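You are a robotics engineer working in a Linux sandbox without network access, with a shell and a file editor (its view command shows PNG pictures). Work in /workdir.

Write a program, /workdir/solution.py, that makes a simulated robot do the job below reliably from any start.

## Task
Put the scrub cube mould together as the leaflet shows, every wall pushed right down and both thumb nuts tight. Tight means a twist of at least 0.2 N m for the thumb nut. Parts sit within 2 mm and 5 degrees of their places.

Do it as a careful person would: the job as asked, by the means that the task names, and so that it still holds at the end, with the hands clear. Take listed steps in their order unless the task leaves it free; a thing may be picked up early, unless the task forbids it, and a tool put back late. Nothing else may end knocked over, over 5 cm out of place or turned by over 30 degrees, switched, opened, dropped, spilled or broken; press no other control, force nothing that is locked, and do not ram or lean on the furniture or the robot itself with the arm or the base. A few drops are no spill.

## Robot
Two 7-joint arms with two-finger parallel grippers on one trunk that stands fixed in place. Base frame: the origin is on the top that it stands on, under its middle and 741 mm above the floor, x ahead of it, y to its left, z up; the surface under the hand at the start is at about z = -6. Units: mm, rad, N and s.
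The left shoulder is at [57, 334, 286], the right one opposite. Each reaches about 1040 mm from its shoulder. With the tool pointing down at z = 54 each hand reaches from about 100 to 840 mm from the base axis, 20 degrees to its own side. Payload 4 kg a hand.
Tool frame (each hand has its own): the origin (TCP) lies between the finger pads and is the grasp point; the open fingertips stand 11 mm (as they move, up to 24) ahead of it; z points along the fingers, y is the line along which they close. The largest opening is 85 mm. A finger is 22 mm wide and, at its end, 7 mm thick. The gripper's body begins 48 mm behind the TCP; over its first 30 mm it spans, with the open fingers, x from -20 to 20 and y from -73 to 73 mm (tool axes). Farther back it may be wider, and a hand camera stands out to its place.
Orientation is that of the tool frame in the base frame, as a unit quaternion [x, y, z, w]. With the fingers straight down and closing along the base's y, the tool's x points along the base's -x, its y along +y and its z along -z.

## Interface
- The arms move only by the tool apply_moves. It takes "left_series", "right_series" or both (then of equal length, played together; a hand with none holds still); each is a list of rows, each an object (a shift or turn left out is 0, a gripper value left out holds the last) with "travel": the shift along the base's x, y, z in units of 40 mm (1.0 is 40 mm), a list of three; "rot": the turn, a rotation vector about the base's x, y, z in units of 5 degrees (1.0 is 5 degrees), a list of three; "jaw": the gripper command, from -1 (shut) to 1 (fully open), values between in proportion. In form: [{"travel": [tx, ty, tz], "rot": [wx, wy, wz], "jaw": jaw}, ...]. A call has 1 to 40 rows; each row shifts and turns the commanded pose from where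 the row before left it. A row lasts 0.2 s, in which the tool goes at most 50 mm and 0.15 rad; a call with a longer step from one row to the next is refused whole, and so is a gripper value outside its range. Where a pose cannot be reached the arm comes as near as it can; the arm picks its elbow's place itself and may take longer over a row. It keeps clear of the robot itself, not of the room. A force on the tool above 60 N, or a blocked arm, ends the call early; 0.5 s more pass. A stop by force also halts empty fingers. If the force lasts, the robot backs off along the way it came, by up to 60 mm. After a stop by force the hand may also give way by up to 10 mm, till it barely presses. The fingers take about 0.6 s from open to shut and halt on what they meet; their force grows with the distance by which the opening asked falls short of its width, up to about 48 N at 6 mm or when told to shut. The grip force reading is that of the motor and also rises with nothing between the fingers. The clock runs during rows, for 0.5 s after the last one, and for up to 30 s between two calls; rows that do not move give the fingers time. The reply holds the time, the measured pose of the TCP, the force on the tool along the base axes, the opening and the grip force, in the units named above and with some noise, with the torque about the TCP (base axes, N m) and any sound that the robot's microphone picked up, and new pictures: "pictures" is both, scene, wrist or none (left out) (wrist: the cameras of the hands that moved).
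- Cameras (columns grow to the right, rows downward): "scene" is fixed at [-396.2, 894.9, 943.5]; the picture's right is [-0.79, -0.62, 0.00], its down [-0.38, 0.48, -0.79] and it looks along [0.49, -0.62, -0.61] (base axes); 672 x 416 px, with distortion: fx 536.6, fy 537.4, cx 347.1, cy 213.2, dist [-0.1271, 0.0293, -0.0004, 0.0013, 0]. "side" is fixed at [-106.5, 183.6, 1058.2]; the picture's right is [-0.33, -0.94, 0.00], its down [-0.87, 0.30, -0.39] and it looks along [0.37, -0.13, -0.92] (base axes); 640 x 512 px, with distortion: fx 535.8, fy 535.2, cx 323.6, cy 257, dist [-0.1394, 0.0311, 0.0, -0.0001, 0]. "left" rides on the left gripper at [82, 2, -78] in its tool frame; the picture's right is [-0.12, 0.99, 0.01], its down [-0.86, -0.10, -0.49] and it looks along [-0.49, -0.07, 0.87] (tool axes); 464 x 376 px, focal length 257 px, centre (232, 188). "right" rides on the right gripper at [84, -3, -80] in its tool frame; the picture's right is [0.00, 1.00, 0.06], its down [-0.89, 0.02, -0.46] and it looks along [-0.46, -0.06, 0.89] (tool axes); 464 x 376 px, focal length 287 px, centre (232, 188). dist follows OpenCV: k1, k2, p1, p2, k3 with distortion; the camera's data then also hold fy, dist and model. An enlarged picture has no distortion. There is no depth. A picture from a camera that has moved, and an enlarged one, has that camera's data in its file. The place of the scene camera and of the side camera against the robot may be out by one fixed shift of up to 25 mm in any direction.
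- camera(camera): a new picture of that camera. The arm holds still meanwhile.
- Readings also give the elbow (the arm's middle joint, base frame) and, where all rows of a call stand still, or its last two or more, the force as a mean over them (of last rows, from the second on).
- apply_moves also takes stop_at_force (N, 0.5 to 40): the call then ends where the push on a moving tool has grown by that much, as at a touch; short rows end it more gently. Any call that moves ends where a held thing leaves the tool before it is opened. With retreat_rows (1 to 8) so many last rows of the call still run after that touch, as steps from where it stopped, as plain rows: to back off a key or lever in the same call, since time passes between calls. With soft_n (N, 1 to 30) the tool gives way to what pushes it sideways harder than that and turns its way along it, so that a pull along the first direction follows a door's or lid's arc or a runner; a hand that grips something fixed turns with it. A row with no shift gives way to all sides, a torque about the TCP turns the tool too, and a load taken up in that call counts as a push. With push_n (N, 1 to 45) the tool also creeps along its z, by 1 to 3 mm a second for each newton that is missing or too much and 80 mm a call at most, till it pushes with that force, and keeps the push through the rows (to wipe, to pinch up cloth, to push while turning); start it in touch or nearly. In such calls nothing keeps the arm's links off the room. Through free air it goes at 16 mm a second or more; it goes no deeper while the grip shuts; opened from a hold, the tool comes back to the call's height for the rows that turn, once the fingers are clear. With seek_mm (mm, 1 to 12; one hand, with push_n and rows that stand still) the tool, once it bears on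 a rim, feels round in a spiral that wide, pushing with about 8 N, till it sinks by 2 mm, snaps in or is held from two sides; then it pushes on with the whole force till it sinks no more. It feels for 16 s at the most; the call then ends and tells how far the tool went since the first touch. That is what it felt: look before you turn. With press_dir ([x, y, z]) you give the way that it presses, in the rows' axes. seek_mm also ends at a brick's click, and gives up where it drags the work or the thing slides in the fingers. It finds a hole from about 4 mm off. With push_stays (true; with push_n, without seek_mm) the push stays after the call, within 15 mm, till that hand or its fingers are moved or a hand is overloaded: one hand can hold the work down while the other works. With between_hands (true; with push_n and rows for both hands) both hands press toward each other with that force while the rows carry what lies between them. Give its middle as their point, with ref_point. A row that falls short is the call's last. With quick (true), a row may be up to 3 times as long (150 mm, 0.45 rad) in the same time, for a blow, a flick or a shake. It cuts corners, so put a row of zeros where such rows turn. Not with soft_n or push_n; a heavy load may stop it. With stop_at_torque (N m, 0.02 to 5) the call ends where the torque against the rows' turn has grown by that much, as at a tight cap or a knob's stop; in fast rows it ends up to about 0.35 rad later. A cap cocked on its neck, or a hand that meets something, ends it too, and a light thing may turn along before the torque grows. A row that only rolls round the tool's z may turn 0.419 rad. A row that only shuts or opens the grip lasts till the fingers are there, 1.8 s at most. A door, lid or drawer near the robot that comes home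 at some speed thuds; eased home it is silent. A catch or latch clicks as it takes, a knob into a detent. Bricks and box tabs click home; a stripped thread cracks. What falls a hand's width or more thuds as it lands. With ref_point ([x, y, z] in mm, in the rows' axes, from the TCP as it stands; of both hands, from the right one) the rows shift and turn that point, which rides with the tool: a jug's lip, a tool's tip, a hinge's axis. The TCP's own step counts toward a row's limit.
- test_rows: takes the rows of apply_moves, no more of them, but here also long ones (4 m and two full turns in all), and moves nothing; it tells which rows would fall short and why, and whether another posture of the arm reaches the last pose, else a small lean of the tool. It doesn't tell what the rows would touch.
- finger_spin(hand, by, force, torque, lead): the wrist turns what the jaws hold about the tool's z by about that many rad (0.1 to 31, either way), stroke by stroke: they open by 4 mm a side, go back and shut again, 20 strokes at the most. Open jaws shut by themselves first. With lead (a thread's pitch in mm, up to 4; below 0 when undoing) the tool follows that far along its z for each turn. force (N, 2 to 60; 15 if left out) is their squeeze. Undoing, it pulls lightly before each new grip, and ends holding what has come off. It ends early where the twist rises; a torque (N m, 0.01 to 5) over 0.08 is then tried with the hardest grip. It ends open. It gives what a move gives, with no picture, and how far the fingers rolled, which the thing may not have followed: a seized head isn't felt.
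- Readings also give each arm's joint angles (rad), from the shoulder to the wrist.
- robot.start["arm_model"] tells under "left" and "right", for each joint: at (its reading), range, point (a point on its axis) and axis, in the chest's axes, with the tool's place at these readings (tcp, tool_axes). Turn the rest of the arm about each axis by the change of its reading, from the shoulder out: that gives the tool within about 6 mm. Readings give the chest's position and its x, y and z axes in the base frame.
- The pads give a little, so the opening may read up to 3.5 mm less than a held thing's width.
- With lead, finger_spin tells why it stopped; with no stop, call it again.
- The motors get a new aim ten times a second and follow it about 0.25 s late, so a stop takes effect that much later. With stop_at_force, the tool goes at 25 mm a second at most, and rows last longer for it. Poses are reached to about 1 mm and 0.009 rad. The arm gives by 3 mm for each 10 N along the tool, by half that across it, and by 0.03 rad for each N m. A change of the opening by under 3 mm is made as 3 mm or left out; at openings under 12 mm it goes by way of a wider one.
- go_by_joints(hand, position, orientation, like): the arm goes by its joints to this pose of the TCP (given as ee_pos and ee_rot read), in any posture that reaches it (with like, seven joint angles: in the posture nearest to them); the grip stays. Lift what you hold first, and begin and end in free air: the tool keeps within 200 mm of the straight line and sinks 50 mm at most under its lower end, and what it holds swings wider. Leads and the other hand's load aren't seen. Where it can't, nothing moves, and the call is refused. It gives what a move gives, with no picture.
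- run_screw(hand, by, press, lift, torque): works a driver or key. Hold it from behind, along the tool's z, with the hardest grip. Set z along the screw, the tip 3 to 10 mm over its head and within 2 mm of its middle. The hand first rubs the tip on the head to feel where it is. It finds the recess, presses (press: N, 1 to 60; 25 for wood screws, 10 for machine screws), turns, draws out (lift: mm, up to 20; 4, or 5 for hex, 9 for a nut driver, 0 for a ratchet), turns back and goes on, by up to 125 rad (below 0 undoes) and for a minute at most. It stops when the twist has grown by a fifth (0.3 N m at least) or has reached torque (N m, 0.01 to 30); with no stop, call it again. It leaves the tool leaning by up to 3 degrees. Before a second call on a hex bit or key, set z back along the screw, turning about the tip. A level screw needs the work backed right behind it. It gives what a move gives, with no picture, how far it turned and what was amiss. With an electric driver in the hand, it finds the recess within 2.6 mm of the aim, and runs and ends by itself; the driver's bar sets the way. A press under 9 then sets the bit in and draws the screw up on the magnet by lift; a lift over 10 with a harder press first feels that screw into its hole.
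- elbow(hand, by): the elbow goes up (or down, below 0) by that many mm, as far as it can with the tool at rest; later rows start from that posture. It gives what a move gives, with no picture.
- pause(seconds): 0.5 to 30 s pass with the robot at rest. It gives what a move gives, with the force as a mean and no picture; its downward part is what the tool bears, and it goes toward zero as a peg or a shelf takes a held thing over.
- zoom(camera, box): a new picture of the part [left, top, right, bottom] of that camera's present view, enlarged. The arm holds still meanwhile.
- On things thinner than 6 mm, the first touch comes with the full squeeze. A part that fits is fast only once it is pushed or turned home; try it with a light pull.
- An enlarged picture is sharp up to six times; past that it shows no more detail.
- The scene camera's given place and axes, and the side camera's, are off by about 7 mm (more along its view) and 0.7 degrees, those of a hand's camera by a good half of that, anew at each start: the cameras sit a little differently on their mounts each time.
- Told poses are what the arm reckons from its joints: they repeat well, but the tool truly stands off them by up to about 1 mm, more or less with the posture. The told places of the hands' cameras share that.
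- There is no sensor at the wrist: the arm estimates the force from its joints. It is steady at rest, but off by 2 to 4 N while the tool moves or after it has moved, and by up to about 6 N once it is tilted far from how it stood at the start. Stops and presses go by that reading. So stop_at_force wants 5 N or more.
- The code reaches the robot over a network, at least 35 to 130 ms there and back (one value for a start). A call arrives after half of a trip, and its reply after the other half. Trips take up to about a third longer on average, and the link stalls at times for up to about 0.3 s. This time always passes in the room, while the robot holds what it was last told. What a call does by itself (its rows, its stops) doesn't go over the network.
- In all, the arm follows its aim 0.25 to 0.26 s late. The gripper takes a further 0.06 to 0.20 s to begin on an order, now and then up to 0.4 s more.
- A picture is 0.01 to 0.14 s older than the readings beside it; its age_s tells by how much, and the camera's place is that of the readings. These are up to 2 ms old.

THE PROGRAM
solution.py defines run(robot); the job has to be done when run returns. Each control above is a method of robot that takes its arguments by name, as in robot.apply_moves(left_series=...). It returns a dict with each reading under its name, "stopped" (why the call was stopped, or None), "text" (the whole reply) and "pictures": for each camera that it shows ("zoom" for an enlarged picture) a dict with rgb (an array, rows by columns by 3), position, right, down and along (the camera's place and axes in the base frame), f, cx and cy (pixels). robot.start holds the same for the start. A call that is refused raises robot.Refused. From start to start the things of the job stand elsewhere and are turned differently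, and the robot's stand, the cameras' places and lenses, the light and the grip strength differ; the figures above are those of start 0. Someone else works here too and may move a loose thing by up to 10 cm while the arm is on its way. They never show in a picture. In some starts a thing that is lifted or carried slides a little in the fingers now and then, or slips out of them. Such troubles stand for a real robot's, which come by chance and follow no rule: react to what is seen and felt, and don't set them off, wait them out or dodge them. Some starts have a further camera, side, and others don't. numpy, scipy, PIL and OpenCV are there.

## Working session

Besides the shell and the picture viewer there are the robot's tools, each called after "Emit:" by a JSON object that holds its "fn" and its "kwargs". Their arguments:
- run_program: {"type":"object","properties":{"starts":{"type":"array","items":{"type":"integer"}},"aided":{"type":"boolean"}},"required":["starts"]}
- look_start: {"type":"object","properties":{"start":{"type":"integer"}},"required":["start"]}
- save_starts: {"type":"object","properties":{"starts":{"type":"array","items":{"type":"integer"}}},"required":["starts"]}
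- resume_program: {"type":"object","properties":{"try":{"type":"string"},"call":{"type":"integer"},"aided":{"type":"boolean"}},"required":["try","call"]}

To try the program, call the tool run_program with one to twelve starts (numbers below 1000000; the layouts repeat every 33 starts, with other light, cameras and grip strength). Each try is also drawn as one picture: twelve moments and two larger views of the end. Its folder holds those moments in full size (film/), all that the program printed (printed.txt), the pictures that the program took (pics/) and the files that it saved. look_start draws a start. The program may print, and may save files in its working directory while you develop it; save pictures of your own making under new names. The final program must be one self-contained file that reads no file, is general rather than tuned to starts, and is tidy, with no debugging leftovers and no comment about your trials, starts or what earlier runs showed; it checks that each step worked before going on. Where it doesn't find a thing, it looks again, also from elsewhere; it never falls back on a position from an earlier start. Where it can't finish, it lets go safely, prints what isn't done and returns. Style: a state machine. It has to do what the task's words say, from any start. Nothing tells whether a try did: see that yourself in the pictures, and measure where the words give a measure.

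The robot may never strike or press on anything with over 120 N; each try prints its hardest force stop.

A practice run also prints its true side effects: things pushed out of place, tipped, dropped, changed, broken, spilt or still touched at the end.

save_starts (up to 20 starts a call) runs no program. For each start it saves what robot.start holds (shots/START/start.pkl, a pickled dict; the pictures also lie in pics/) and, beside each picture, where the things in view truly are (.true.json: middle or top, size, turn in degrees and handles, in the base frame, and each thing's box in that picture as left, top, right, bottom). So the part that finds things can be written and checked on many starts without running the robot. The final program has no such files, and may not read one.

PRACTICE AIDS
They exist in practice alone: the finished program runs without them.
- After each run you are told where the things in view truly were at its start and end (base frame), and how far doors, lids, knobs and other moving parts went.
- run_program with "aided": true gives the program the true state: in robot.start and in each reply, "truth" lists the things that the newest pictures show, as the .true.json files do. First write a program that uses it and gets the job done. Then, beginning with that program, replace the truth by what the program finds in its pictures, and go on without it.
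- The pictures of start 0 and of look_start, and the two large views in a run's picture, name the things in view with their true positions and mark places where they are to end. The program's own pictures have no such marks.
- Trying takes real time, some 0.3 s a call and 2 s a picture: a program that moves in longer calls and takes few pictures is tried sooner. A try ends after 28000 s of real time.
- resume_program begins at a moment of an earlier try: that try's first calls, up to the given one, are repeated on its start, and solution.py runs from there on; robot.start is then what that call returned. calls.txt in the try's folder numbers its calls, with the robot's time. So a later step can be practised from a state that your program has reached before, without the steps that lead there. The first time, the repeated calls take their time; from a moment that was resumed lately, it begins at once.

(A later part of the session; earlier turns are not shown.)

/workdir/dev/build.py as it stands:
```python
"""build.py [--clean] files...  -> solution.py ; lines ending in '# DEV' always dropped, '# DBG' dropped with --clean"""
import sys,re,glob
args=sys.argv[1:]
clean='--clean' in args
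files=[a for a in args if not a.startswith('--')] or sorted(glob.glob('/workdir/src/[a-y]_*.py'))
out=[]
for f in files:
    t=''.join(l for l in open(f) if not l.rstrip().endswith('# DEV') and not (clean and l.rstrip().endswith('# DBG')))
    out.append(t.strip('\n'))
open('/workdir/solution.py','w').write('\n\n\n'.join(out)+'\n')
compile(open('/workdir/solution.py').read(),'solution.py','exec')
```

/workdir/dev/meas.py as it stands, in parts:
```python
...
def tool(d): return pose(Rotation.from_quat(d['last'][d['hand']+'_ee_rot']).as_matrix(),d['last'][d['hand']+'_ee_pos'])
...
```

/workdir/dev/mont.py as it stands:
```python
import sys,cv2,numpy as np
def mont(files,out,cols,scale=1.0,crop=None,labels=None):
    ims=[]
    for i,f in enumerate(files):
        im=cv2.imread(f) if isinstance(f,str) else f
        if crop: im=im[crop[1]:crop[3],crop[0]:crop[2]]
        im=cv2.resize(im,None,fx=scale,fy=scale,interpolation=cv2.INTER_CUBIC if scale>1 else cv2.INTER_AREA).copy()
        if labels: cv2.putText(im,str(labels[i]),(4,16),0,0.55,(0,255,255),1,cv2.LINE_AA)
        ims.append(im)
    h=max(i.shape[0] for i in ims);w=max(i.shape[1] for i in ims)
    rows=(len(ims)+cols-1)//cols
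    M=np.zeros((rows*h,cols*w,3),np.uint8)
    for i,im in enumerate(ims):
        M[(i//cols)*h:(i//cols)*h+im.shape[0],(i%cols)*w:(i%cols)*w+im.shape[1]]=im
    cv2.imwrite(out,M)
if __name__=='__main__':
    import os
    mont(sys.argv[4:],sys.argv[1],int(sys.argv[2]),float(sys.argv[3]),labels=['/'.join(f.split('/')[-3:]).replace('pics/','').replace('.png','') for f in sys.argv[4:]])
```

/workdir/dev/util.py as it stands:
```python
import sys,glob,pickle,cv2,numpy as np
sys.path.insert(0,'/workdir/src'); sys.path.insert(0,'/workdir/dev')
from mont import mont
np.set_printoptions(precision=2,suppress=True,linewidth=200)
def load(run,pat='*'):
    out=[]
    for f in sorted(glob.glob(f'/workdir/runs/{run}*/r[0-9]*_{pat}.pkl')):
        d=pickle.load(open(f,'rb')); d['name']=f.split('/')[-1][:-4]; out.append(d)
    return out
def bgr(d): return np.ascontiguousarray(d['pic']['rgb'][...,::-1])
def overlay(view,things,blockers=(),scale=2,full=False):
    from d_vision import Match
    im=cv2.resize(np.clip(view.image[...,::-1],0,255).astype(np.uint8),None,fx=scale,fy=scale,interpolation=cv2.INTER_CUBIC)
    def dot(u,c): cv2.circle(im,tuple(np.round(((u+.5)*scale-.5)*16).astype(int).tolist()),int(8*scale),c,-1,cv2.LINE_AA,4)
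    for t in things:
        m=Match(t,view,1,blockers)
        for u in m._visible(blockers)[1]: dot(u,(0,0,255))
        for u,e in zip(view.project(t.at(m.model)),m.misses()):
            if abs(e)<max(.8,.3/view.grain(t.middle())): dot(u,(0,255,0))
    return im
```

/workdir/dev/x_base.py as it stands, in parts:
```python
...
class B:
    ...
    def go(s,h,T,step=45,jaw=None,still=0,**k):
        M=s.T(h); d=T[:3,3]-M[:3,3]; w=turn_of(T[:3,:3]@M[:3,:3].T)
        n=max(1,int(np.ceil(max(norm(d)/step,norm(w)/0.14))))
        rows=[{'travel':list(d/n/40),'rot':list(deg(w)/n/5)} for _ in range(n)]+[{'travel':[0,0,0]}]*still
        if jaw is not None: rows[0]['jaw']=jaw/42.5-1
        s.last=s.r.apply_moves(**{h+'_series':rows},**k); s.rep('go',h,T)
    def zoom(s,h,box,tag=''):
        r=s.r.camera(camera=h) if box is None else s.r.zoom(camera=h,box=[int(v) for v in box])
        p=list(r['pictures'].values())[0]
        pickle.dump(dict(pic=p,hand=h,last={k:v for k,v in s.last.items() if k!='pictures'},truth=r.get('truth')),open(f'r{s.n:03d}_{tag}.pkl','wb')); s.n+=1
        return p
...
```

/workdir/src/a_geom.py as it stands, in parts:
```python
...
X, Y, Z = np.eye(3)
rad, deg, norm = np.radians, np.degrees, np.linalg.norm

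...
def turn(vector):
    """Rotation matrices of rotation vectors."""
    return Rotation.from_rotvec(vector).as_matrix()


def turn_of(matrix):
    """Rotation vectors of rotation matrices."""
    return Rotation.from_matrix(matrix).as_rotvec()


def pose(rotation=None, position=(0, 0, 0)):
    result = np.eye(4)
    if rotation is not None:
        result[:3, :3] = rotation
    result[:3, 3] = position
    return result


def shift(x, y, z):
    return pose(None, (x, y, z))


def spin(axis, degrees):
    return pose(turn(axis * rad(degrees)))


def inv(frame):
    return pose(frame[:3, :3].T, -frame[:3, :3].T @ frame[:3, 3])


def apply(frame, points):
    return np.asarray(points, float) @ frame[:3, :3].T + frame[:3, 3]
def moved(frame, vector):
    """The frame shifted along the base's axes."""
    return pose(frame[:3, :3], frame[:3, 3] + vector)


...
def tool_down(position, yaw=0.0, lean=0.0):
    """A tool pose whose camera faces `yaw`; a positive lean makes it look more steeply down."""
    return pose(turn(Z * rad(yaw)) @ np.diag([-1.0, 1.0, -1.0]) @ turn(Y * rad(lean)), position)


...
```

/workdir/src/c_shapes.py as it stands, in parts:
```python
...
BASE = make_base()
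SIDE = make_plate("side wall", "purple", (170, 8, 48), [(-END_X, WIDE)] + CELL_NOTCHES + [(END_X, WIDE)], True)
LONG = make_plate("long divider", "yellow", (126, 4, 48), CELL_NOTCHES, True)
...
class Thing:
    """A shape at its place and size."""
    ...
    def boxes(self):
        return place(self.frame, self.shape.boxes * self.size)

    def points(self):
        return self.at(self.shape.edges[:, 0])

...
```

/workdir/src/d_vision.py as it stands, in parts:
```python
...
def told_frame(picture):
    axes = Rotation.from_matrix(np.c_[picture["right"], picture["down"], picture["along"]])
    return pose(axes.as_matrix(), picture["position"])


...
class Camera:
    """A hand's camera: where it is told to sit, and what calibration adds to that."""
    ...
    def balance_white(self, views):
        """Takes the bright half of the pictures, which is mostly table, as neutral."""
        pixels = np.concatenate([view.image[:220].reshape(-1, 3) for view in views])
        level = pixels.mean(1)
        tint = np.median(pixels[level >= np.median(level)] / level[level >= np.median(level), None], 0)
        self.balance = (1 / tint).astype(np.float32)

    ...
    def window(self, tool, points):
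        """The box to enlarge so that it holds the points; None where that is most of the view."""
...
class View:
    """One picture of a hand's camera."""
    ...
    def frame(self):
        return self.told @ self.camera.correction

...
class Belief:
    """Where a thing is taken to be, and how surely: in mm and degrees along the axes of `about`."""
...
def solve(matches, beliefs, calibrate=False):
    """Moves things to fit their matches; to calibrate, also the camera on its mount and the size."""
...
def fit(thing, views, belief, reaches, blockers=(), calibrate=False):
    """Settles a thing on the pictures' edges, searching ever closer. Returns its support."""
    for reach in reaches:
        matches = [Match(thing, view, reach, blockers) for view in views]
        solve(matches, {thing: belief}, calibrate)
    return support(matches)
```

```bash
cd /workdir; cat > dev/x2.py <<'E'
def run(robot):
    b=B(robot); h='left'
    b.rep=lambda *a:None
    import builtins; pr=builtins.print
    cam=Camera(robot.start['pictures'][h],b.T(h))
    def st(tag): pr(tag,'t',b.last['clock'],b.T(h)[:3,3],b.last['stopped'],b.last[h+'_force'],b.last[h+'_wrist_torque'],b.last[h+'_gripper_width'],b.last[h+'_finger_force'],[l for l in b.last['text'].split('\n') if not l.startswith(('left','right','chest','clock'))])
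    def view(points,tag):
        return View(b.zoom(h,cam.window(b.T(h),points),tag),cam,b.last[h+'_gripper_width'])
    def J(T):
        q,ok=b.k[h].solve(T)
        b.last=robot.go_by_joints(hand=h,position=T[:3,3].tolist(),orientation=Rotation.from_matrix(T[:3,:3]).as_quat().tolist(),like=q[0].tolist())
    def jaw(w): b.last=robot.apply_moves(left_series=[{'jaw':w/42.5-1}])
    b.go('right',tool_down([300,-600,280],-50))
    b.go('left',tool_down([300,150,280],-10))
    base=Thing(BASE,shift(207.5,39.2,12.5)@spin(Z,72.3),.9253)
    cam.correction=shift(0,3.6,8.4)
    V=[]
    for p,yaw,lean in (([170,-20,250],60,0),([200,40,100],30,0),([208,40,110],110,20),([260,40,200],180,0),([225,50,100],200,0),([240,-60,130],110,-15)):
        J(tool_down(p,yaw,lean)); V.append(view(base.points(),'cal'))
    pr('cal',fit(base,V,Belief(base,30,[.3,.3,10]),[6,3,1.5,1,1],calibrate=True),base.frame[:3,3],base.size,cam.correction[:3,3],deg(turn_of(cam.correction[:3,:3])))
    cam.balance_white(V); s=base.size; placed=[]
    def do(shape,frame,grip,seat,opening,name):
        t=Thing(shape,frame,s); G=frame@grip
        J(moved(G,[0,0,70])@spin(Z,25)); v1=view(t.points(),name); J(moved(G,[0,0,50])); v2=view(t.points(),name)
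        sup=fit(t,[v1,v2],Belief(t,[5,5,2],[.5,.5,5]),[3,2,1,1]); pr(name,'sup',sup,t.frame[:3,3]-frame[:3,3])
        if sup<.4: return
        G=t.frame@grip; jaw(opening); b.go(h,G,step=15); jaw(0); st('grip')
        g=inv(b.T(h))@t.frame; b.go(h,moved(b.T(h),[0,0,110]),step=20); st('lift')
        goal=lambda: base.frame@seat
        J(moved(goal()@inv(g),[0,0,110])); hov={SIDE:8,LONG:8,CROSS:40,END:40,NUT:14}[shape]*s+3
        b.go(h,moved(goal()@inv(g),[0,0,hov]),step=20)
        for k in range(3):
            T=b.T(h); t.frame=T@g; v=view(np.r_[t.points(),base.points()] if shape is not NUT else t.at(np.array([[-30,-30,0],[30,30,0],[30,-30,0],[-30,30,0]])),name+'hover')
            bl=[p.boxes() for p in placed]
            sb=fit(base,[v],Belief(base,[2,2,1],[.1,.1,1]),[2,1,1],bl+[t.boxes()])
            sp=fit(t,[v],Belief(t,[2,1,2],[.15,2,1],T),[2,1,1])
            g2=inv(T)@t.frame; e=inv(goal())@t.frame
            pr('  hover',round(sb,2),round(sp,2),'dg',(g2@inv(g))[:3,3],deg(turn_of((g2@inv(g))[:3,:3])),'err',e[:3,3],deg(turn_of(e[:3,:3])),'base',base.frame[:3,3]); g=g2
            if k<2: b.go(h,moved(goal()@inv(g),[0,0,hov]))
        want=goal()@inv(g); st(' before')
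        b.go(h,moved(b.T(h),[0,0,-hov-3]),step=2,stop_at_force=10); st(' down'); pr('  off',b.T(h)[:3,3]-want[:3,3])
        b.last=robot.apply_moves(left_series=[{'travel':[0,0,0]}]*6,push_n=25 if shape is not NUT else 5); st(' push'); pr('  off',b.T(h)[:3,3]-want[:3,3])
        if shape is NUT:
            for k in range(5):
                b.last=robot.finger_spin(hand=h,by=31,force=15,torque=0.3,lead=1.0); st(' spin')
                if b.last['stopped'] or 'twist' in b.last['text']: break
        jaw(opening); b.go(h,moved(b.T(h),[0,0,90]),step=20); jaw(85)
        t.frame=goal(); v=view(np.r_[t.points(),base.points()],name+'done')
        sb=fit(base,[v],Belief(base,[2,2,1],[.1,.1,1]),[2,1,1],bl+[t.boxes()]);sp=fit(t,[v],Belief(t,[2,2,5],[1,5,2]),[3,2,1,1],bl+[base.boxes()]); e=inv(goal())@t.frame
        pr('  done',round(sb,2),round(sp,2),e[:3,3],deg(turn_of(e[:3,:3])),'base',base.frame[:3,3]); placed.append(t)
    def top(z,yaw=0,y=0): return tool_down([0,y,z],yaw)
    do(SIDE,shift(410.5,424.7,1)@spin(Z,87.2),top(48*s+4),shift(0,37*s,-8*s),20,'s1')
    do(SIDE,shift(368,427,1)@spin(Z,87.2),top(48*s+4),shift(0,-37*s,-8*s),20,'s2')
    do(LONG,shift(314.4,427.2,1)@spin(Z,84.9),top(48*s+4),shift(0,0,-8*s),16,'l')
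    do(CROSS,shift(230.2,-134.1,1)@spin(Z,168.4),top(56*s+11),spin(Z,90),16,'c1')
    do(END,shift(215.2,-243.3,1)@spin(Z,173.1),top(40*s+10,-90,24*s),shift(-68*s,0,0)@spin(Z,90),44,'e1')
    J(tool_down([300,0,150],90))
    do(NUT,shift(280,458,1)@spin(Z,162),top(16*s+11),shift(-94*s,0,40*s)@spin(Z,90),40,'n1')
E
python3 dev/build.py src/[a-d]_*.py dev/x_base.py dev/x2.py
```

```text
(no output)
```

Emit:
{"fn": "run_program", "kwargs": {"starts": [0], "aided": true}}

```text
start 0: the program crashed; ended at 143 s after 88 calls; force stops 0; side effects: mould cross0 is still touched; picture: runs/005_start0/film.png
truly, at the start (base frame, mm): mould base middle [208.0, 40.0, 28.0], turned -108.0 degrees; side wall middle [368.0, 427.0, 23.0], turned 87.0 degrees; long divider middle [314.0, 427.0, 23.0], turned 85.0 degrees; side wall middle [410.0, 425.0, 23.0], turned 87.0 degrees; cross divider middle [230.0, -133.0, 27.0], turned 168.0 degrees; cross divider middle [223.0, -176.0, 27.0], turned 167.0 degrees; cross divider middle [220.0, -201.0, 27.0], turned 173.0 degrees; end wall middle [213.0, -258.0, 20.0], turned 173.0 degrees; end wall middle [231.0, -381.0, 1.0], turned 127.0 degrees; thumb nut middle [280.0, 458.0, 9.0], turned 165.0 degrees; thumb nut middle [264.0, 304.0, 1.0], turned 81.0 degrees; mould leaflet middle [536.0, -22.0, 126.0], turned -90.0 degrees; wall board middle [340.0, 428.0, 2.0], turned -93.0 degrees; divider board middle [218.0, -220.0, 12.0], turned -97.0 degrees; lilac sampler box left lid wing middle [515.0, 300.0, 660.0], turned to 0.0 degrees (shut 90.0, open 0.0); lilac sampler box left back ear middle [498.0, 220.0, 660.0], turned to 0.0 degrees (shut 90.0, open 0.0)
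truly, at the end (base frame, mm): mould base middle [208.0, 40.0, 28.0], turned -108.0 degrees; side wall middle [241.0, 29.0, 27.0], turned 72.0 degrees; long divider middle [206.0, 41.0, 27.0], turned 72.0 degrees; side wall middle [175.0, 50.0, 27.0], turned 72.0 degrees; cross divider middle [209.0, 40.0, 125.0], turned 163.0 degrees; cross divider middle [223.0, -176.0, 27.0], turned 167.0 degrees; cross divider middle [220.0, -201.0, 27.0], turned 173.0 degrees; end wall middle [213.0, -258.0, 20.0], turned 173.0 degrees; end wall middle [231.0, -381.0, 1.0], turned 127.0 degrees; thumb nut middle [280.0, 458.0, 9.0], turned 165.0 degrees; thumb nut middle [264.0, 304.0, 1.0], turned 81.0 degrees; divider board middle [218.0, -220.0, 12.0], turned -97.0 degrees; mould leaflet middle [536.0, -22.0, 126.0], turned -90.0 degrees; wall board middle [341.0, 428.0, 2.0], turned -93.0 degrees
truly, parts that move: lilac sampler box left lid wing turns from 90 (shut) to 0 (open) degrees: 0 at the start, 0 to 0 on the way, 0 at the end; lilac sampler box left back ear turns from 90 (shut) to 0 (open) degrees: 0 at the start, 0 to 0 on the way, 0 at the end; lilac sampler box lid turns from 90 (shut) to 0 (open) degrees: -0 at the start, -0 to -0 on the way, -0 at the end; lilac sampler box left side turns from 90 (shut) to 0 (open) degrees: 0 at the start, 0 to 0 on the way, 0 at the end
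.11 -0.11  0.23] base [208.05  38.01  12.92]
  hover 0.01 0.57 dg [ 0.08 -0.12  0.01] [-0.    0.08  0.01] err [-1.56 -0.36  8.02] [-0.1  -0.02 -0.18] base [208.15  39.66  15.73]
 before t 116.9 [208.2  39.2  62.8] None [-1.6, -0.9, 3.9] [-0.05, -0.17, -0.05] 3.5 43.6 []
 down t 119.2 [208.2  39.3  53.1] stopped in row 7 (left hand): the force on the tool changed by as much as was asked; the commanded pose now lies on the row's line, as far along as the tool got [-1.0, 0.1, 4.4] [-0.08, -0.15, -0.01] 3.5 43.5 ["stopped in row 7 (left hand): the force on the tool changed by as much as was asked; the commanded pose now lies on the row's line, as far along as the tool got"]
  off [-0.17 -1.57 -3.61]
 push t 121.1 [208.3  39.1  53.1] None [-1.9, 2.9, 22.7] [-0.37, 0.21, -0.13] 3.5 43.6 []
  off [-0.07 -1.77 -3.61]
  done 0.0 0.0 [  0.01   0.01 -19.65] [ 0.01 -0.    0.  ] base [208.73  39.26  -0.59]
c1 sup 0.7859778597785978 [ 0.01  0.5  -0.14]
grip t 137.4 [ 230.  -133.1   64.9] None [-1.6, -1.8, 5.2] [0.17, -0.05, -0.05] 3.5 43.7 []
lift t 139.2 [ 229.9 -132.5  174.3] None [-1.5, -1.8, 0.1] [0.05, -0.29, -0.01] 3.5 43.7 []
Traceback (most recent call last):
  File "solution.py", line 678, in run
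    do(CROSS,shift(230.2,-134.1,1)@spin(Z,168.4),top(56*s+11),spin(Z,90),16,'c1')
    ~~^^^^^^^^^^^^^^^^^^^^^^^^^^^^^^^^^^^^^^^^^^^^^^^^^^^^^^^^^^^^^^^^^^^^^^^^^^^
  File "solution.py", line 658, in do
    sb=fit(base,[v],Belief(base,[2,2,1],[.1,.1,1]),[2,1,1],bl+[t.boxes()])
  File "solution.py", line 583, in fit
    solve(matches, {thing: belief}, calibrate)
    ~~~~~^^^^^^^^^^^^^^^^^^^^^^^^^^^^^^^^^^^^^
  File "solution.py", line 552, in solve
    state = np.concatenate([np.r_[o[:3, 3], turn_of(o[:3, :3])] for o in offsets] + [[things[0].size - size], drift.ravel()])
                                            ~~~~~~~^^^^^^^^^^^
  File "solution.py", line 23, in turn_of
    return Rotation.from_matrix(matrix).as_rotvec()
           ~~~~~~~~~~~~~~~~~~~~^^^^^^^^
  File "scipy/spatial/transform/_rotation.pyx", line 1143, in scipy.spatial.transform._rotation.Rotation.from_matrix
ValueError: Non-positive determinant (left-handed or null coordinate frame) in rotation matrix 0: [[   0.      0.      2.16]
 [   0.      0.01    4.63]
 [   2.16    4.63 2700.64]].
```

```bash
cd /workdir; R=$(ls -d runs/* | tail -1); echo $R; cut -c1-190 $R/printed.txt | head -42
```

```text
runs/005_start0
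cal 0.9355076017655714 [208.    39.17  12.01] 0.9279540555311506 [0.39 3.99 7.97] [-0.08 -0.11  0.29]
s1 sup 0.8021276595744681 [ 0.91 -0.28  0.22]
grip t 45.8 [410.1 424.5  50.2] None [-2.7, -1.2, 5.5] [0.01, -0.33, -0.02] 7.7 48.0 []
lift t 47.7 [410.2 424.1 160. ] None [-1.4, 0.6, 0.6] [-0.09, -0.01, -0.07] 7.7 47.6 []
  hover 0.9 0.84 dg [-0.09  0.27  0.61] [ 0.02 -0.89 -0.17] err [1.29 0.94 9.73] [ 0.1  -1.06 -0.02] base [208.1   39.1   12.09]
  hover 0.93 0.84 dg [ 0.44 -0.48 -0.18] [-0.01 -0.02 -0.04] err [-0.03  0.23 10.77] [0.25 0.1  0.01] base [208.61  38.4   12.2 ]
  hover 0.82 0.85 dg [-0.37  0.03  0.48] [-0.03 -0.14  0.03] err [-0.5  -1.18 10.42] [-0.26 -0.11 -0.  ] base [208.11  38.98  11.74]
 before t 55.8 [175.7  48.4  64.7] None [0.5, 0.9, 1.8] [-0.2, 0.15, -0.13] 7.2 47.4 []
 down t 58.1 [175.5  49.   54.1] stopped in row 7 (left hand): the force on the tool changed by as much as was asked; the commanded pose now lies on the row's line, as far along as the tool 
  off [ 0.55 -0.24 -0.18]
 push t 59.9 [175.6  49.1  54. ] None [-3.0, 2.7, 21.9] [-0.26, 0.06, -0.16] 7.2 48.3 []
  off [ 0.65 -0.14 -0.28]
  done 0.92 0.87 [ 0.1  -0.35 -0.15] [-0.2   0.05  0.06] base [208.32  38.86  11.92]
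s2 sup 0.8212765957446808 [ 1.73 -0.19  0.36]
grip t 76.7 [368.5 426.3  50.2] None [-2.1, -2.2, 2.6] [0.4, -0.04, 0.08] 7.7 48.0 []
lift t 78.5 [368.9 426.5 160.5] None [0.0, -1.2, 0.4] [0.12, 0.18, -0.1] 7.7 48.0 []
  hover 0.88 0.82 dg [ 0.12 -0.45  0.46] [-0.   -1.03  0.17] err [2.69 0.05 9.2 ] [ 0.11 -1.12  0.06] base [208.12  37.84  12.09]
  hover 0.64 0.82 dg [0.13 0.59 0.42] [-0.02  0.07 -0.01] err [-1.22 -0.27 10.14] [-0.19  0.06 -0.02] base [208.25  38.97  11.91]
  hover 0.86 0.8 dg [-0.11 -0.2   0.01] [-0.02 -0.2  -0.09] err [-0.54  0.49 11.51] [ 0.25 -0.32 -0.04] base [208.31  39.25  11.75]
 before t 86.2 [240.3  27.7  65.5] None [-0.7, -1.8, 1.2] [0.19, -0.09, -0.04] 7.2 47.7 []
 down t 88.8 [240.8  28.1  54.4] stopped in row 7 (left hand): the force on the tool changed by as much as was asked; the commanded pose now lies on the row's line, as far along as the tool 
  off [ 0.02 -0.29  0.4 ]
 push t 90.6 [241.2  27.8  54. ] None [-3.3, 3.5, 23.3] [-0.11, 0.24, -0.05] 7.7 47.8 []
  off [ 0.42 -0.59  0.  ]
  done 0.9 0.9 [-0.34  0.24  0.16] [ 0.47  0.13 -0.  ] base [208.18  38.69  11.6 ]
l sup 0.7912457912457912 [ 0.34 -0.09 -0.04]
grip t 107.1 [314.5 427.2  49.5] None [-1.8, -1.2, 4.5] [0.08, 0.02, 0.05] 3.5 43.4 []
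lift t 108.9 [314.  427.3 159.8] None [-0.5, -1.0, -0.7] [0.25, 0.0, -0.12] 3.5 43.4 []
  hover 0.59 0.59 dg [ 1.19  0.59 -1.16] [-0.    0.29 -0.27] err [-0.68 -0.   10.99] [0.14 0.3  0.23] base [207.97  38.57  11.86]
  hover 0.64 0.55 dg [ 0.08 -0.29 -0.39] [-0.01 -0.   -0.01] err [-0.22 -0.04 10.44] [-0.11 -0.11  0.23] base [208.05  38.01  12.92]
  hover 0.01 0.57 dg [ 0.08 -0.12  0.01] [-0.    0.08  0.01] err [-1.56 -0.36  8.02] [-0.1  -0.02 -0.18] base [208.15  39.66  15.73]
 before t 116.9 [208.2  39.2  62.8] None [-1.6, -0.9, 3.9] [-0.05, -0.17, -0.05] 3.5 43.6 []
 down t 119.2 [208.2  39.3  53.1] stopped in row 7 (left hand): the force on the tool changed by as much as was asked; the commanded pose now lies on the row's line, as far along as the tool
  off [-0.17 -1.57 -3.61]
 push t 121.1 [208.3  39.1  53.1] None [-1.9, 2.9, 22.7] [-0.37, 0.21, -0.13] 3.5 43.6 []
  off [-0.07 -1.77 -3.61]
  done 0.0 0.0 [  0.01   0.01 -19.65] [ 0.01 -0.    0.  ] base [208.73  39.26  -0.59]
c1 sup 0.7859778597785978 [ 0.01  0.5  -0.14]
grip t 137.4 [ 230.  -133.1   64.9] None [-1.6, -1.8, 5.2] [0.17, -0.05, -0.05] 3.5 43.7 []
lift t 139.2 [ 229.9 -132.5  174.3] None [-1.5, -1.8, 0.1] [0.05, -0.29, -0.01] 3.5 43.7 []
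Traceback (most recent call last):
```

```bash
cd /workdir; python3 - <<'E'
t=open('src/a_geom.py').read()
t=t.replace('''def inv(frame):
    return pose(frame[:3, :3].T, -frame[:3, :3].T @ frame[:3, 3])


''','').replace("rad, deg, norm = np.radians, np.degrees, np.linalg.norm","rad, deg, norm, inv = np.radians, np.degrees, np.linalg.norm, np.linalg.inv")
open('src/a_geom.py','w').write(t)
E
cd dev; cat > t1.py <<'E'
from util import *
from d_vision import *
from meas import tool
L=load('005','*hover'); c=Camera(pickle.load(open('../shots/0/start.pkl','rb'))['pictures']['left'],tool_down([471.0, 271.9, 256.7])); c.mount=inv(tool(L[0]))@told_frame(L[0]['pic'])
c.correction=pose(turn(rad([-0.08,-0.11,0.29])),[0.39,3.99,7.97]); s=.928
ims=[]
for d in L[:9]:
    v=View(d['pic'],c,7); T=v.told@inv(c.mount)
    b=Thing(BASE,shift(208,39.2,12)@spin(Z,72.3),s); t=Thing(SIDE if d['name'][5]=='s' else LONG,T@inv(tool_down([0,0,48*s+4])),s)
    sp=fit(t,[v],Belief(t,[2,1,2],[.15,2,1],T),[2,1,1,.5]); sb=fit(b,[v],Belief(b,[2,2,1],[.1,.1,1]),[2,1,1],[t.boxes()])
    print(d['name'],d['pic']['age_s'],'pic-read',T[:3,3]-tool(d)[:3,3],'g',(inv(T)@t.frame)[:3,3],'base',b.frame[:3,3],round(sp,2),round(sb,2))
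    ims.append(overlay(v,[b,t],[t.boxes()]))
mont([ims[0],ims[7]],'/tmp/m.png',2,.9)
E
python3 t1.py
```

```text
r008_s1hover 0.092 pic-read [ 0.  0. -0.] g [-0.86 -0.01 49.53] base [208.1   39.18  12.18] 0.89 0.91
r009_s1hover 0.107 pic-read [ 0.34 -0.56  0.24] g [-0.89  0.04 49.64] base [208.61  38.45  12.24] 0.9 0.93
r010_s1hover 0.102 pic-read [ 0.42 -0.2  -0.21] g [-0.95  0.04 49.58] base [208.1   39.02  11.77] 0.91 0.83
r014_s2hover 0.112 pic-read [ 0.5  -0.21  0.32] g [-1.47 -0.01 49.6 ] base [208.16  37.87  12.18] 0.88 0.57
r015_s2hover 0.094 pic-read [-0.09 -0.15 -0.08] g [-1.48 -0.   49.7 ] base [208.25  38.96  11.97] 0.89 0.55
r016_s2hover 0.089 pic-read [ 0.14 -0.07  0.03] g [-1.43 -0.   49.59] base [208.32  39.24  11.83] 0.89 0.57
r020_lhover 0.095 pic-read [-0.23 -0.13  0.03] g [ 1.09  0.07 47.36] base [208.    38.66  11.85] 0.55 0.46
r021_lhover 0.11 pic-read [ 0.09 -0.11  0.12] g [ 1.12  0.06 47.32] base [208.27  38.65  11.84] 0.51 0.43
r022_lhover 0.105 pic-read [ 0.19 -0.21  0.12] g [ 1.2   0.07 47.26] base [208.29  38.61  11.78] 0.51 0.44
```

View /tmp/m.png

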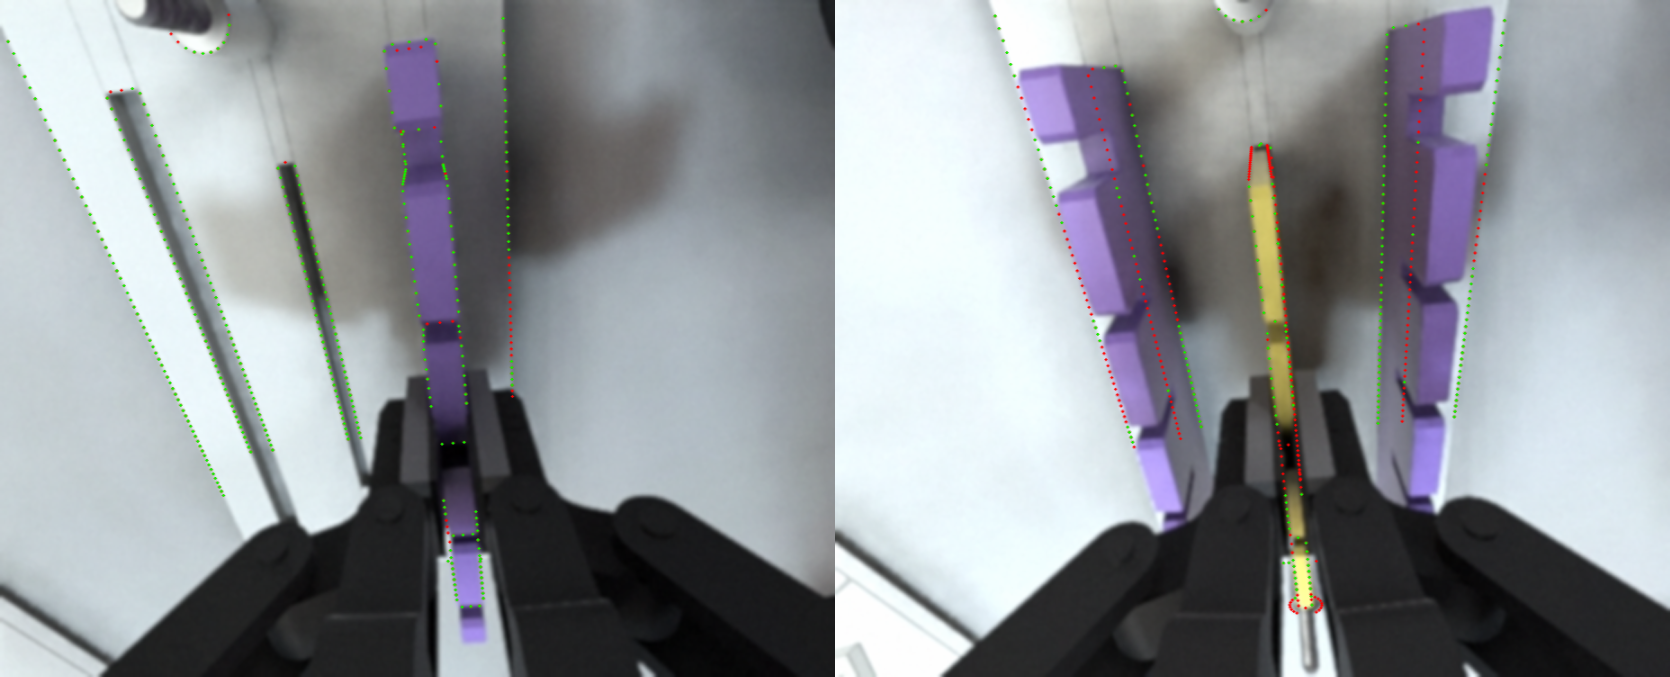

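```bash
cd /workdir; python3 - <<'E'
t=open('dev/x2.py').read()
t=t.replace("    def view(points,tag):\n","    def view(points,tag):\n        b.last=robot.pause(seconds=1)\n")
t=t.replace("    cam.balance_white(V)","""    def watch(tag,n=4):
        o=[b.T(h)[:3,3]]
        for i in range(n): b.last=robot.pause(seconds=.5); o.append(b.T(h)[:3,3])
        pr(tag,*[v-P0 for v in o])
    J(tool_down([208,40,120],72)); P0=np.array([208,40,120]); watch('J')
    for d in ([0,0,-20],[.3,0,0],[.3,0,0],[-.3,0,0],[0,1,0],[0,-.5,0],[0,0,0],[0,0,-10]):
        b.last=robot.apply_moves(left_series=[{'travel':[v/40 for v in d]}]); watch(d,3)
    cam.balance_white(V)""")
t=t.replace("for k in range(3):","for k in range(2):").replace("if k<2","if k<1").replace("b.last['stopped'],b.last[h+'_force']","b.last[h+'_force']").replace("[l for l in","[l[:260] for l in")
open('dev/x2.py','w').write(t)
E
python3 dev/build.py src/[a-d]_*.py dev/x_base.py dev/x2.py
```

```text
(no output)
```

Emit:
{"fn": "run_program", "kwargs": {"starts": [0], "aided": true}}

```text
start 0: the program ran to its end; ended at 498 s after 205 calls; force stops 0; side effects: none; picture: runs/006_start0/film.png
truly, at the start (base frame, mm): mould base middle [208.0, 40.0, 28.0], turned -108.0 degrees; side wall middle [368.0, 427.0, 23.0], turned 87.0 degrees; long divider middle [314.0, 427.0, 23.0], turned 85.0 degrees; side wall middle [410.0, 425.0, 23.0], turned 87.0 degrees; cross divider middle [230.0, -133.0, 27.0], turned 168.0 degrees; cross divider middle [223.0, -176.0, 27.0], turned 167.0 degrees; cross divider middle [220.0, -201.0, 27.0], turned 173.0 degrees; end wall middle [213.0, -258.0, 20.0], turned 173.0 degrees; end wall middle [231.0, -381.0, 1.0], turned 127.0 degrees;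 thumb nut middle [280.0, 458.0, 9.0], turned 165.0 degrees; thumb nut middle [264.0, 304.0, 1.0], turned 81.0 degrees; mould leaflet middle [536.0, -22.0, 126.0], turned -90.0 degrees; wall board middle [340.0, 428.0, 2.0], turned -93.0 degrees; divider board middle [218.0, -220.0, 12.0], turned -97.0 degrees; lilac sampler box left lid wing middle [515.0, 300.0, 660.0], turned to 0.0 degrees (shut 90.0, open 0.0); lilac sampler box left back ear middle [498.0, 220.0, 660.0], turned to 0.0 degrees (shut 90.0, open 0.0)
truly, at the end (base frame, mm): mould base middle [206.0, 38.0, 28.0], turned -108.0 degrees; side wall middle [239.0, 28.0, 27.0], turned 72.0 degrees; long divider middle [207.0, 38.0, 27.0], turned 72.0 degrees; side wall middle [174.0, 49.0, 27.0], turned 72.0 degrees; cross divider middle [207.0, 38.0, 38.0], turned 162.0 degrees; cross divider middle [223.0, -175.0, 27.0], turned 167.0 degrees; cross divider middle [220.0, -201.0, 27.0], turned 173.0 degrees; end wall middle [182.0, -36.0, 31.0], turned 162.0 degrees; end wall middle [231.0, -381.0, 1.0], turned 127.0 degrees; thumb nut middle [179.0, -45.0, 57.0], turned 54.0 degrees; thumb nut middle [264.0, 304.0, 1.0], turned 81.0 degrees; divider board middle [218.0, -219.0, 12.0], turned -97.0 degrees; mould leaflet middle [536.0, -22.0, 126.0], turned -90.0 degrees
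truly, parts that move: lilac sampler box left lid wing turns from 90 (shut) to 0 (open) degrees: 0 at the start, 0 to 0 on the way, 0 at the end; lilac sampler box left back ear turns from 90 (shut) to 0 (open) degrees: 0 at the start, 0 to 0 on the way, 0 at the end; lilac sampler box lid turns from 90 (shut) to 0 (open) degrees: -0 at the start, -0 to -0 on the way, -0 at the end; lilac sampler box left side turns from 90 (shut) to 0 (open) degrees: 0 at the start, 0 to 0 on the way, 0 at the end
] [-5.0, 5.2, 26.2] [-0.23, -0.92, -0.05] 3.5 42.8 []
  off [ 0.72 -0.17  2.16]
  done 0.89 0.72 [-2.82  0.35  4.21] [-0.2   2.27  0.05] base [208.4   38.8   12.59]
e1 sup 0.7602591792656588 [ 0.32  0.3  -0.54]
grip t 250.1 [ 212.4 -265.2   47.8] [-1.5, -1.3, 1.8] [0.18, -0.18, -0.11] 29.6 47.8 []
lift t 251.9 [ 212.4 -264.9  157.6] [-0.1, -2.4, 0.5] [0.34, -0.02, -0.08] 29.6 48.0 []
  hover 0.89 0.7 dg [-0.83  0.14 -0.37] [-0.09  0.17 -0.21] err [ 0.34 -0.24 40.83] [-0.03 -0.17 -0.13] base [208.07  39.03  11.95]
  hover 0.88 0.68 dg [-0.15 -0.03  0.02] [-0.02 -0.01  0.02] err [ 0.07  0.03 39.48] [ 0.23  0.16 -0.15] base [208.31  39.    11.69]
 before t 260.6 [181.9 -42.9  98.6] [-1.8, -1.5, 4.7] [0.21, -0.31, 0.1] 29.6 47.4 []
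 down t 265.8 [182.6 -43.   58.8] [-1.0, -0.3, 14.1] [0.48, 0.31, 0.17] 29.6 48.1 []
  off [ 0.48  0.26 -0.03]
 push t 267.7 [182.8 -43.1  58.5] [-1.9, 2.1, 23.7] [0.56, 0.28, 0.0] 29.6 47.1 []
  off [ 0.68  0.16 -0.33]
  done 0.77 0.91 [-0.47 -1.02 -0.69] [-0.46  0.13  0.26] base [208.02  38.99  11.83]
n1 sup 0.5952380952380952 [ 0.11  0.4  -0.34]
grip t 289.6 [281.  458.5  26.1] [-0.9, -0.5, 4.7] [0.11, -0.08, 0.04] 24.8 47.8 []
lift t 291.5 [280.9 458.6 136.5] [0.8, -1.1, 1.4] [0.16, 0.05, 0.04] 24.8 47.6 []
  hover 0.92 0.51 dg [-0.37 -0.58  0.14] [0.05 0.59 0.01] err [ 0.96 -0.73 16.21] [0.02 0.76 0.12] base [208.41  39.15  12.29]
  hover 0.92 0.56 dg [-0.78 -0.17  0.89] [-0.05 -1.   -0.3 ] err [ 1.05  0.23 15.14] [ 0.17 -0.92  0.37] base [208.25  39.11  12.49]
 before t 303.4 [183.  -44.5  91.2] [-0.8, -1.6, 2.8] [0.19, 0.06, -0.03] 24.8 47.9 []
 down t 305.4 [182.8 -44.6  85.6] [-0.3, -1.2, 3.5] [0.26, 0.07, -0.03] 24.8 48.2 ["stopped in row 6 (left hand): the force on the tool changed by as much as was asked; the commanded pose now lies on the row's line, as far along as the tool got"]
  off [-0.8   0.07  9.41]
 push t 307.2 [182.7 -44.8  85.7] [-0.5, -0.9, 5.9] [0.27, 0.08, -0.04] 24.8 48.5 []
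  off [-0.9  -0.13  9.51]
 spin t 371.5 [181.7 -45.4  79.5] [-1.7, -1.1, 3.0] [0.02, -0.14, 0.04] 36.5 0.0 ['fingers rolled: 17.279', 'strokes: 6']
 spin t 443.5 [181.7 -45.7  77. ] [-0.8, -2.6, 1.8] [0.38, -0.09, -0.03] 37.1 0.0 ['fingers rolled: 15.708', 'strokes: 6']
 spin t 492.4 [180.5 -44.9  76.8] [-2.9, -1.3, 2.7] [0.23, -0.35, 0.04] 36.5 0.2 ['fingers rolled: 6.51', 'strokes: 5', 'stopped: the twist at the wrist rose to the torque asked for']
  done 0.78 0.38 [-0.49 -2.74  0.06] [ 3.26 -9.72  0.51] base [206.23  37.18  12.13]
```

```bash
cd /workdir; R=$(ls -d runs/* | tail -1); echo $R; cut -c1-150 $R/printed.txt | grep -vE "^(lift| before)" | head -64
```

```text
runs/006_start0
cal 0.9362276183468237 [208.06  39.18  12.35] 0.9274145818383313 [0.51 4.13 7.85] [-0.06 -0.12  0.32]
J [0.3 0.  0.6] [0.2 0.  0.3] [0.2 0.  0.4] [0.2 0.  0.4] [0.2 0.  0.4]
[0, 0, -20] [ -0.2   0.  -19.8] [ -0.2   0.  -19.8] [ -0.2   0.  -19.8] [ -0.2   0.  -19.8]
[0.3, 0, 0] [ -0.2   0.  -19.8] [ -0.2   0.  -19.8] [ -0.2   0.  -19.8] [ -0.2   0.  -19.8]
[0.3, 0, 0] [ -0.2   0.  -19.8] [ -0.2   0.  -19.8] [ -0.2   0.  -19.8] [ -0.2   0.  -19.8]
[-0.3, 0, 0] [ -0.2   0.  -19.8] [ -0.2   0.  -19.8] [ -0.2   0.  -19.8] [ -0.2   0.  -19.8]
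[0, 1, 0] [  0.2   1.6 -20. ] [  0.2   1.5 -20. ] [  0.2   1.5 -20. ] [  0.2   1.5 -20. ]
[0, -0.5, 0] [  0.7   0.5 -19.8] [  0.7   0.5 -19.8] [  0.7   0.5 -19.8] [  0.7   0.5 -19.8]
[0, 0, 0] [  0.7   0.5 -19.8] [  0.7   0.5 -19.8] [  0.7   0.5 -19.8] [  0.7   0.5 -19.8]
[0, 0, -10] [  0.    0.5 -29.5] [ -0.3   0.5 -30. ] [ -0.3   0.5 -30. ] [ -0.3   0.5 -30. ]
s1 sup 0.7720430107526882 [ 0.71 -0.21  0.38]
grip t 98.7 [409.6 424.6  50.2] [0.3, -1.6, 6.0] [0.02, 0.15, -0.11] 7.7 48.0 []
  hover 0.91 0.84 dg [-0.06  0.4  -0.13] [ 0.02 -0.75 -0.21] err [1.16 0.82 9.9 ] [ 0.05 -0.75  0.04] base [208.19  39.05  12.2 ]
  hover 0.92 0.87 dg [0.06 0.02 0.9 ] [-0.01 -0.08  0.  ] err [ 0.17 -0.17  9.59] [-0.15 -0.11  0.03] base [208.09  39.08  12.09]
 down t 113.5 [175.6  49.1  54. ] [-1.2, -0.9, 4.0] [0.0, -0.11, -0.15] 7.2 47.8 ["stopped in row 7 (left hand): the force on the tool changed by as m
  off [ 0.37 -0.34 -0.32]
 push t 115.3 [175.8  49.1  53.9] [-4.0, 3.3, 20.1] [-0.65, -0.1, -0.17] 7.2 47.9 []
  off [ 0.57 -0.34 -0.42]
  done 0.87 0.85 [-0.23 -0.08 -0.07] [0.18 0.11 0.06] base [207.99  38.98  12.38]
s2 sup 0.8150537634408602 [ 1.65 -0.25  0.44]
grip t 136.7 [368.  426.9  49.9] [-1.3, -0.8, 3.4] [0.04, -0.26, 0.11] 7.2 48.0 []
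  hover 0.89 0.81 dg [0.07 0.8  1.04] [-0.03 -0.95 -0.1 ] err [0.88 1.14 9.74] [-0.07 -1.03  0.22] base [208.24  39.32  12.1 ]
  hover 0.87 0.84 dg [ 0.43 -0.06 -0.07] [ 0.    0.02 -0.13] err [ 0.6  -0.32 10.5 ] [-0.19 -0.37 -0.22] base [208.18  39.13  12.22]
 down t 151.3 [241.   29.3  54. ] [-3.3, -0.9, 3.4] [0.31, -0.25, -0.04] 7.2 47.9 ["stopped in row 7 (left hand): the force on the tool changed by as 
  off [-0.14  0.23 -0.2 ]
 push t 153.1 [241.2  29.1  53.8] [-4.6, 2.7, 26.4] [0.99, -0.28, 0.03] 7.7 47.9 []
  off [ 0.06  0.03 -0.4 ]
  done 0.91 0.84 [ 0.34 -0.2   0.09] [-0.08  0.05 -0.05] base [208.38  39.04  12.  ]
l sup 0.7605633802816901 [-0.09 -0.17  0.5 ]
grip t 175.1 [314.  427.3  50.5] [-1.6, -1.3, 3.3] [0.26, -0.08, 0.11] 3.5 43.6 []
  hover 0.62 0.56 dg [ 1.21  0.26 -1.25] [-0.01  0.12 -0.01] err [-0.35  0.58 12.07] [0.12 0.13 0.01] base [208.3   38.75  11.99]
  hover 0.63 0.6 dg [-0.09  0.05 -0.14] [-0.01  0.39 -0.03] err [-0.4  -0.21 10.11] [ 0.14  0.5  -0.01] base [208.43  39.03  11.91]
 down t 189.6 [208.6  39.3  54.4] [-0.6, -2.3, 3.3] [0.17, 0.06, 0.15] 3.5 43.6 ["stopped in row 7 (left hand): the force on the tool changed by as mu
  off [-0.17 -0.97  2.3 ]
 push t 191.4 [208.8  39.3  54.3] [-4.1, 0.1, 25.7] [0.74, 0.03, 0.19] 3.5 43.4 []
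  off [ 0.03 -0.97  2.2 ]
  done 0.75 0.59 [ 0.9   0.13 -0.39] [0.51 0.13 0.02] base [208.16  38.97  12.04]
c1 sup 0.7546468401486989 [-0.1   0.22  0.16]
grip t 212.2 [ 229.8 -133.9   63.9] [0.5, -2.2, 3.3] [0.27, 0.2, -0.1] 3.5 43.3 []
  hover 0.89 0.64 dg [ 0.02  0.14 -1.89] [0.02 1.18 0.3 ] err [-0.83  0.23 40.99] [-0.11  1.3  -0.6 ] base [208.49  38.82  12.58]
  hover 0.89 0.6 dg [ 0.72 -0.23 -0.02] [-0.01  0.22  0.09] err [-0.53  0.2  40.96] [-0.23  0.04 -0.13] base [208.21  39.24  12.1 ]
 down t 226.8 [208.8  38.4  76. ] [-0.6, 0.3, 4.0] [-0.19, -0.15, 0.02] 3.5 43.6 ["stopped in row 21 (left hand): the force on the tool changed by as 
  off [ 1.52 -0.67  3.06]
 push t 228.6 [208.   38.9  75.1] [-5.0, 5.2, 26.2] [-0.23, -0.92, -0.05] 3.5 42.8 []
  off [ 0.72 -0.17  2.16]
  done 0.89 0.72 [-2.82  0.35  4.21] [-0.2   2.27  0.05] base [208.4   38.8   12.59]
e1 sup 0.7602591792656588 [ 0.32  0.3  -0.54]
grip t 250.1 [ 212.4 -265.2   47.8] [-1.5, -1.3, 1.8] [0.18, -0.18, -0.11] 29.6 47.8 []
  hover 0.89 0.7 dg [-0.83  0.14 -0.37] [-0.09  0.17 -0.21] err [ 0.34 -0.24 40.83] [-0.03 -0.17 -0.13] base [208.07  39.03  11.95]
  hover 0.88 0.68 dg [-0.15 -0.03  0.02] [-0.02 -0.01  0.02] err [ 0.07  0.03 39.48] [ 0.23  0.16 -0.15] base [208.31  39.    11.69]
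 down t 265.8 [182.6 -43.   58.8] [-1.0, -0.3, 14.1] [0.48, 0.31, 0.17] 29.6 48.1 []
  off [ 0.48  0.26 -0.03]
 push t 267.7 [182.8 -43.1  58.5] [-1.9, 2.1, 23.7] [0.56, 0.28, 0.0] 29.6 47.1 []
  off [ 0.68  0.16 -0.33]
  done 0.77 0.91 [-0.47 -1.02 -0.69] [-0.46  0.13  0.26] base [208.02  38.99  11.83]
n1 sup 0.5952380952380952 [ 0.11  0.4  -0.34]
grip t 289.6 [281.  458.5  26.1] [-0.9, -0.5, 4.7] [0.11, -0.08, 0.04] 24.8 47.8 []
  hover 0.92 0.51 dg [-0.37 -0.58  0.14] [0.05 0.59 0.01] err [ 0.96 -0.73 16.21] [0.02 0.76 0.12] base [208.41  39.15  12.29]
  hover 0.92 0.56 dg [-0.78 -0.17  0.89] [-0.05 -1.   -0.3 ] err [ 1.05  0.23 15.14] [ 0.17 -0.92  0.37] base [208.25  39.11  12.49]
 down t 305.4 [182.8 -44.6  85.6] [-0.3, -1.2, 3.5] [0.26, 0.07, -0.03] 24.8 48.2 ["stopped in row 6 (left hand): the force on the tool changed by as 
  off [-0.8   0.07  9.41]
 push t 307.2 [182.7 -44.8  85.7] [-0.5, -0.9, 5.9] [0.27, 0.08, -0.04] 24.8 48.5 []
  off [-0.9  -0.13  9.51]
 spin t 371.5 [181.7 -45.4  79.5] [-1.7, -1.1, 3.0] [0.02, -0.14, 0.04] 36.5 0.0 ['fingers rolled: 17.279', 'strokes: 6']
```

```bash
cd /workdir
cd dev; python3 - <<'E'
from util import *
L=load('006','n1*')+load('006','e1hover')[:1]
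mont([bgr(d) for d in L],'/tmp/m1.png',6,.68)
mont([f'../shots/{s}/pics/000_scene.png' for s in (3,7,12,26,28,29)],'/tmp/m2.png',3,.94)
a,b=cv2.imread('/tmp/m1.png'),cv2.imread('/tmp/m2.png');w=min(a.shape[1],b.shape[1]);cv2.imwrite('/tmp/m.png',np.vstack([a[:,:w],b[:,:w]]))
import json
for s in range(33):
    th={}
    for f in glob.glob(f'../shots/{s}/pics/*.true.json'):
        for t in json.load(open(f))['things']:
            if 'size' not in t: th[t['name']]=t.get('centre')
    if th: print(s,min(th.values()),end='; ')
E
```

```text
0 [498.0, 220.0, 660.0]; 1 [493.0, 235.0, 658.0]; 2 [262.0, 678.0, 14.0]; 3 [455.0, -89.0, 665.0]; 4 [469.0, 256.0, 663.0]; 5 [462.0, -12.0, 664.0]; 6 [455.0, -4.0, 666.0]; 8 [474.0, -111.0, 660.0]; 10 [458.0, 31.0, 660.0]; 14 [481.0, 152.0, 663.0]; 17 [268.0, 654.0, 12.0]; 18 [459.0, -61.0, 659.0]; 19 [303.0, 661.0, 11.0]; 21 [501.0, -50.0, 661.0]; 22 [475.0, -95.0, 659.0]; 23 [466.0, 42.0, 664.0]; 24 [453.0, 38.0, 663.0]; 26 [442.0, -132.0, 665.0]; 27 [489.0, 42.0, 658.0]; 29 [495.0, 67.0, 663.0]; 30 [497.0, 97.0, 666.0]; 32 [467.0, 193.0, 662.0]; 
```

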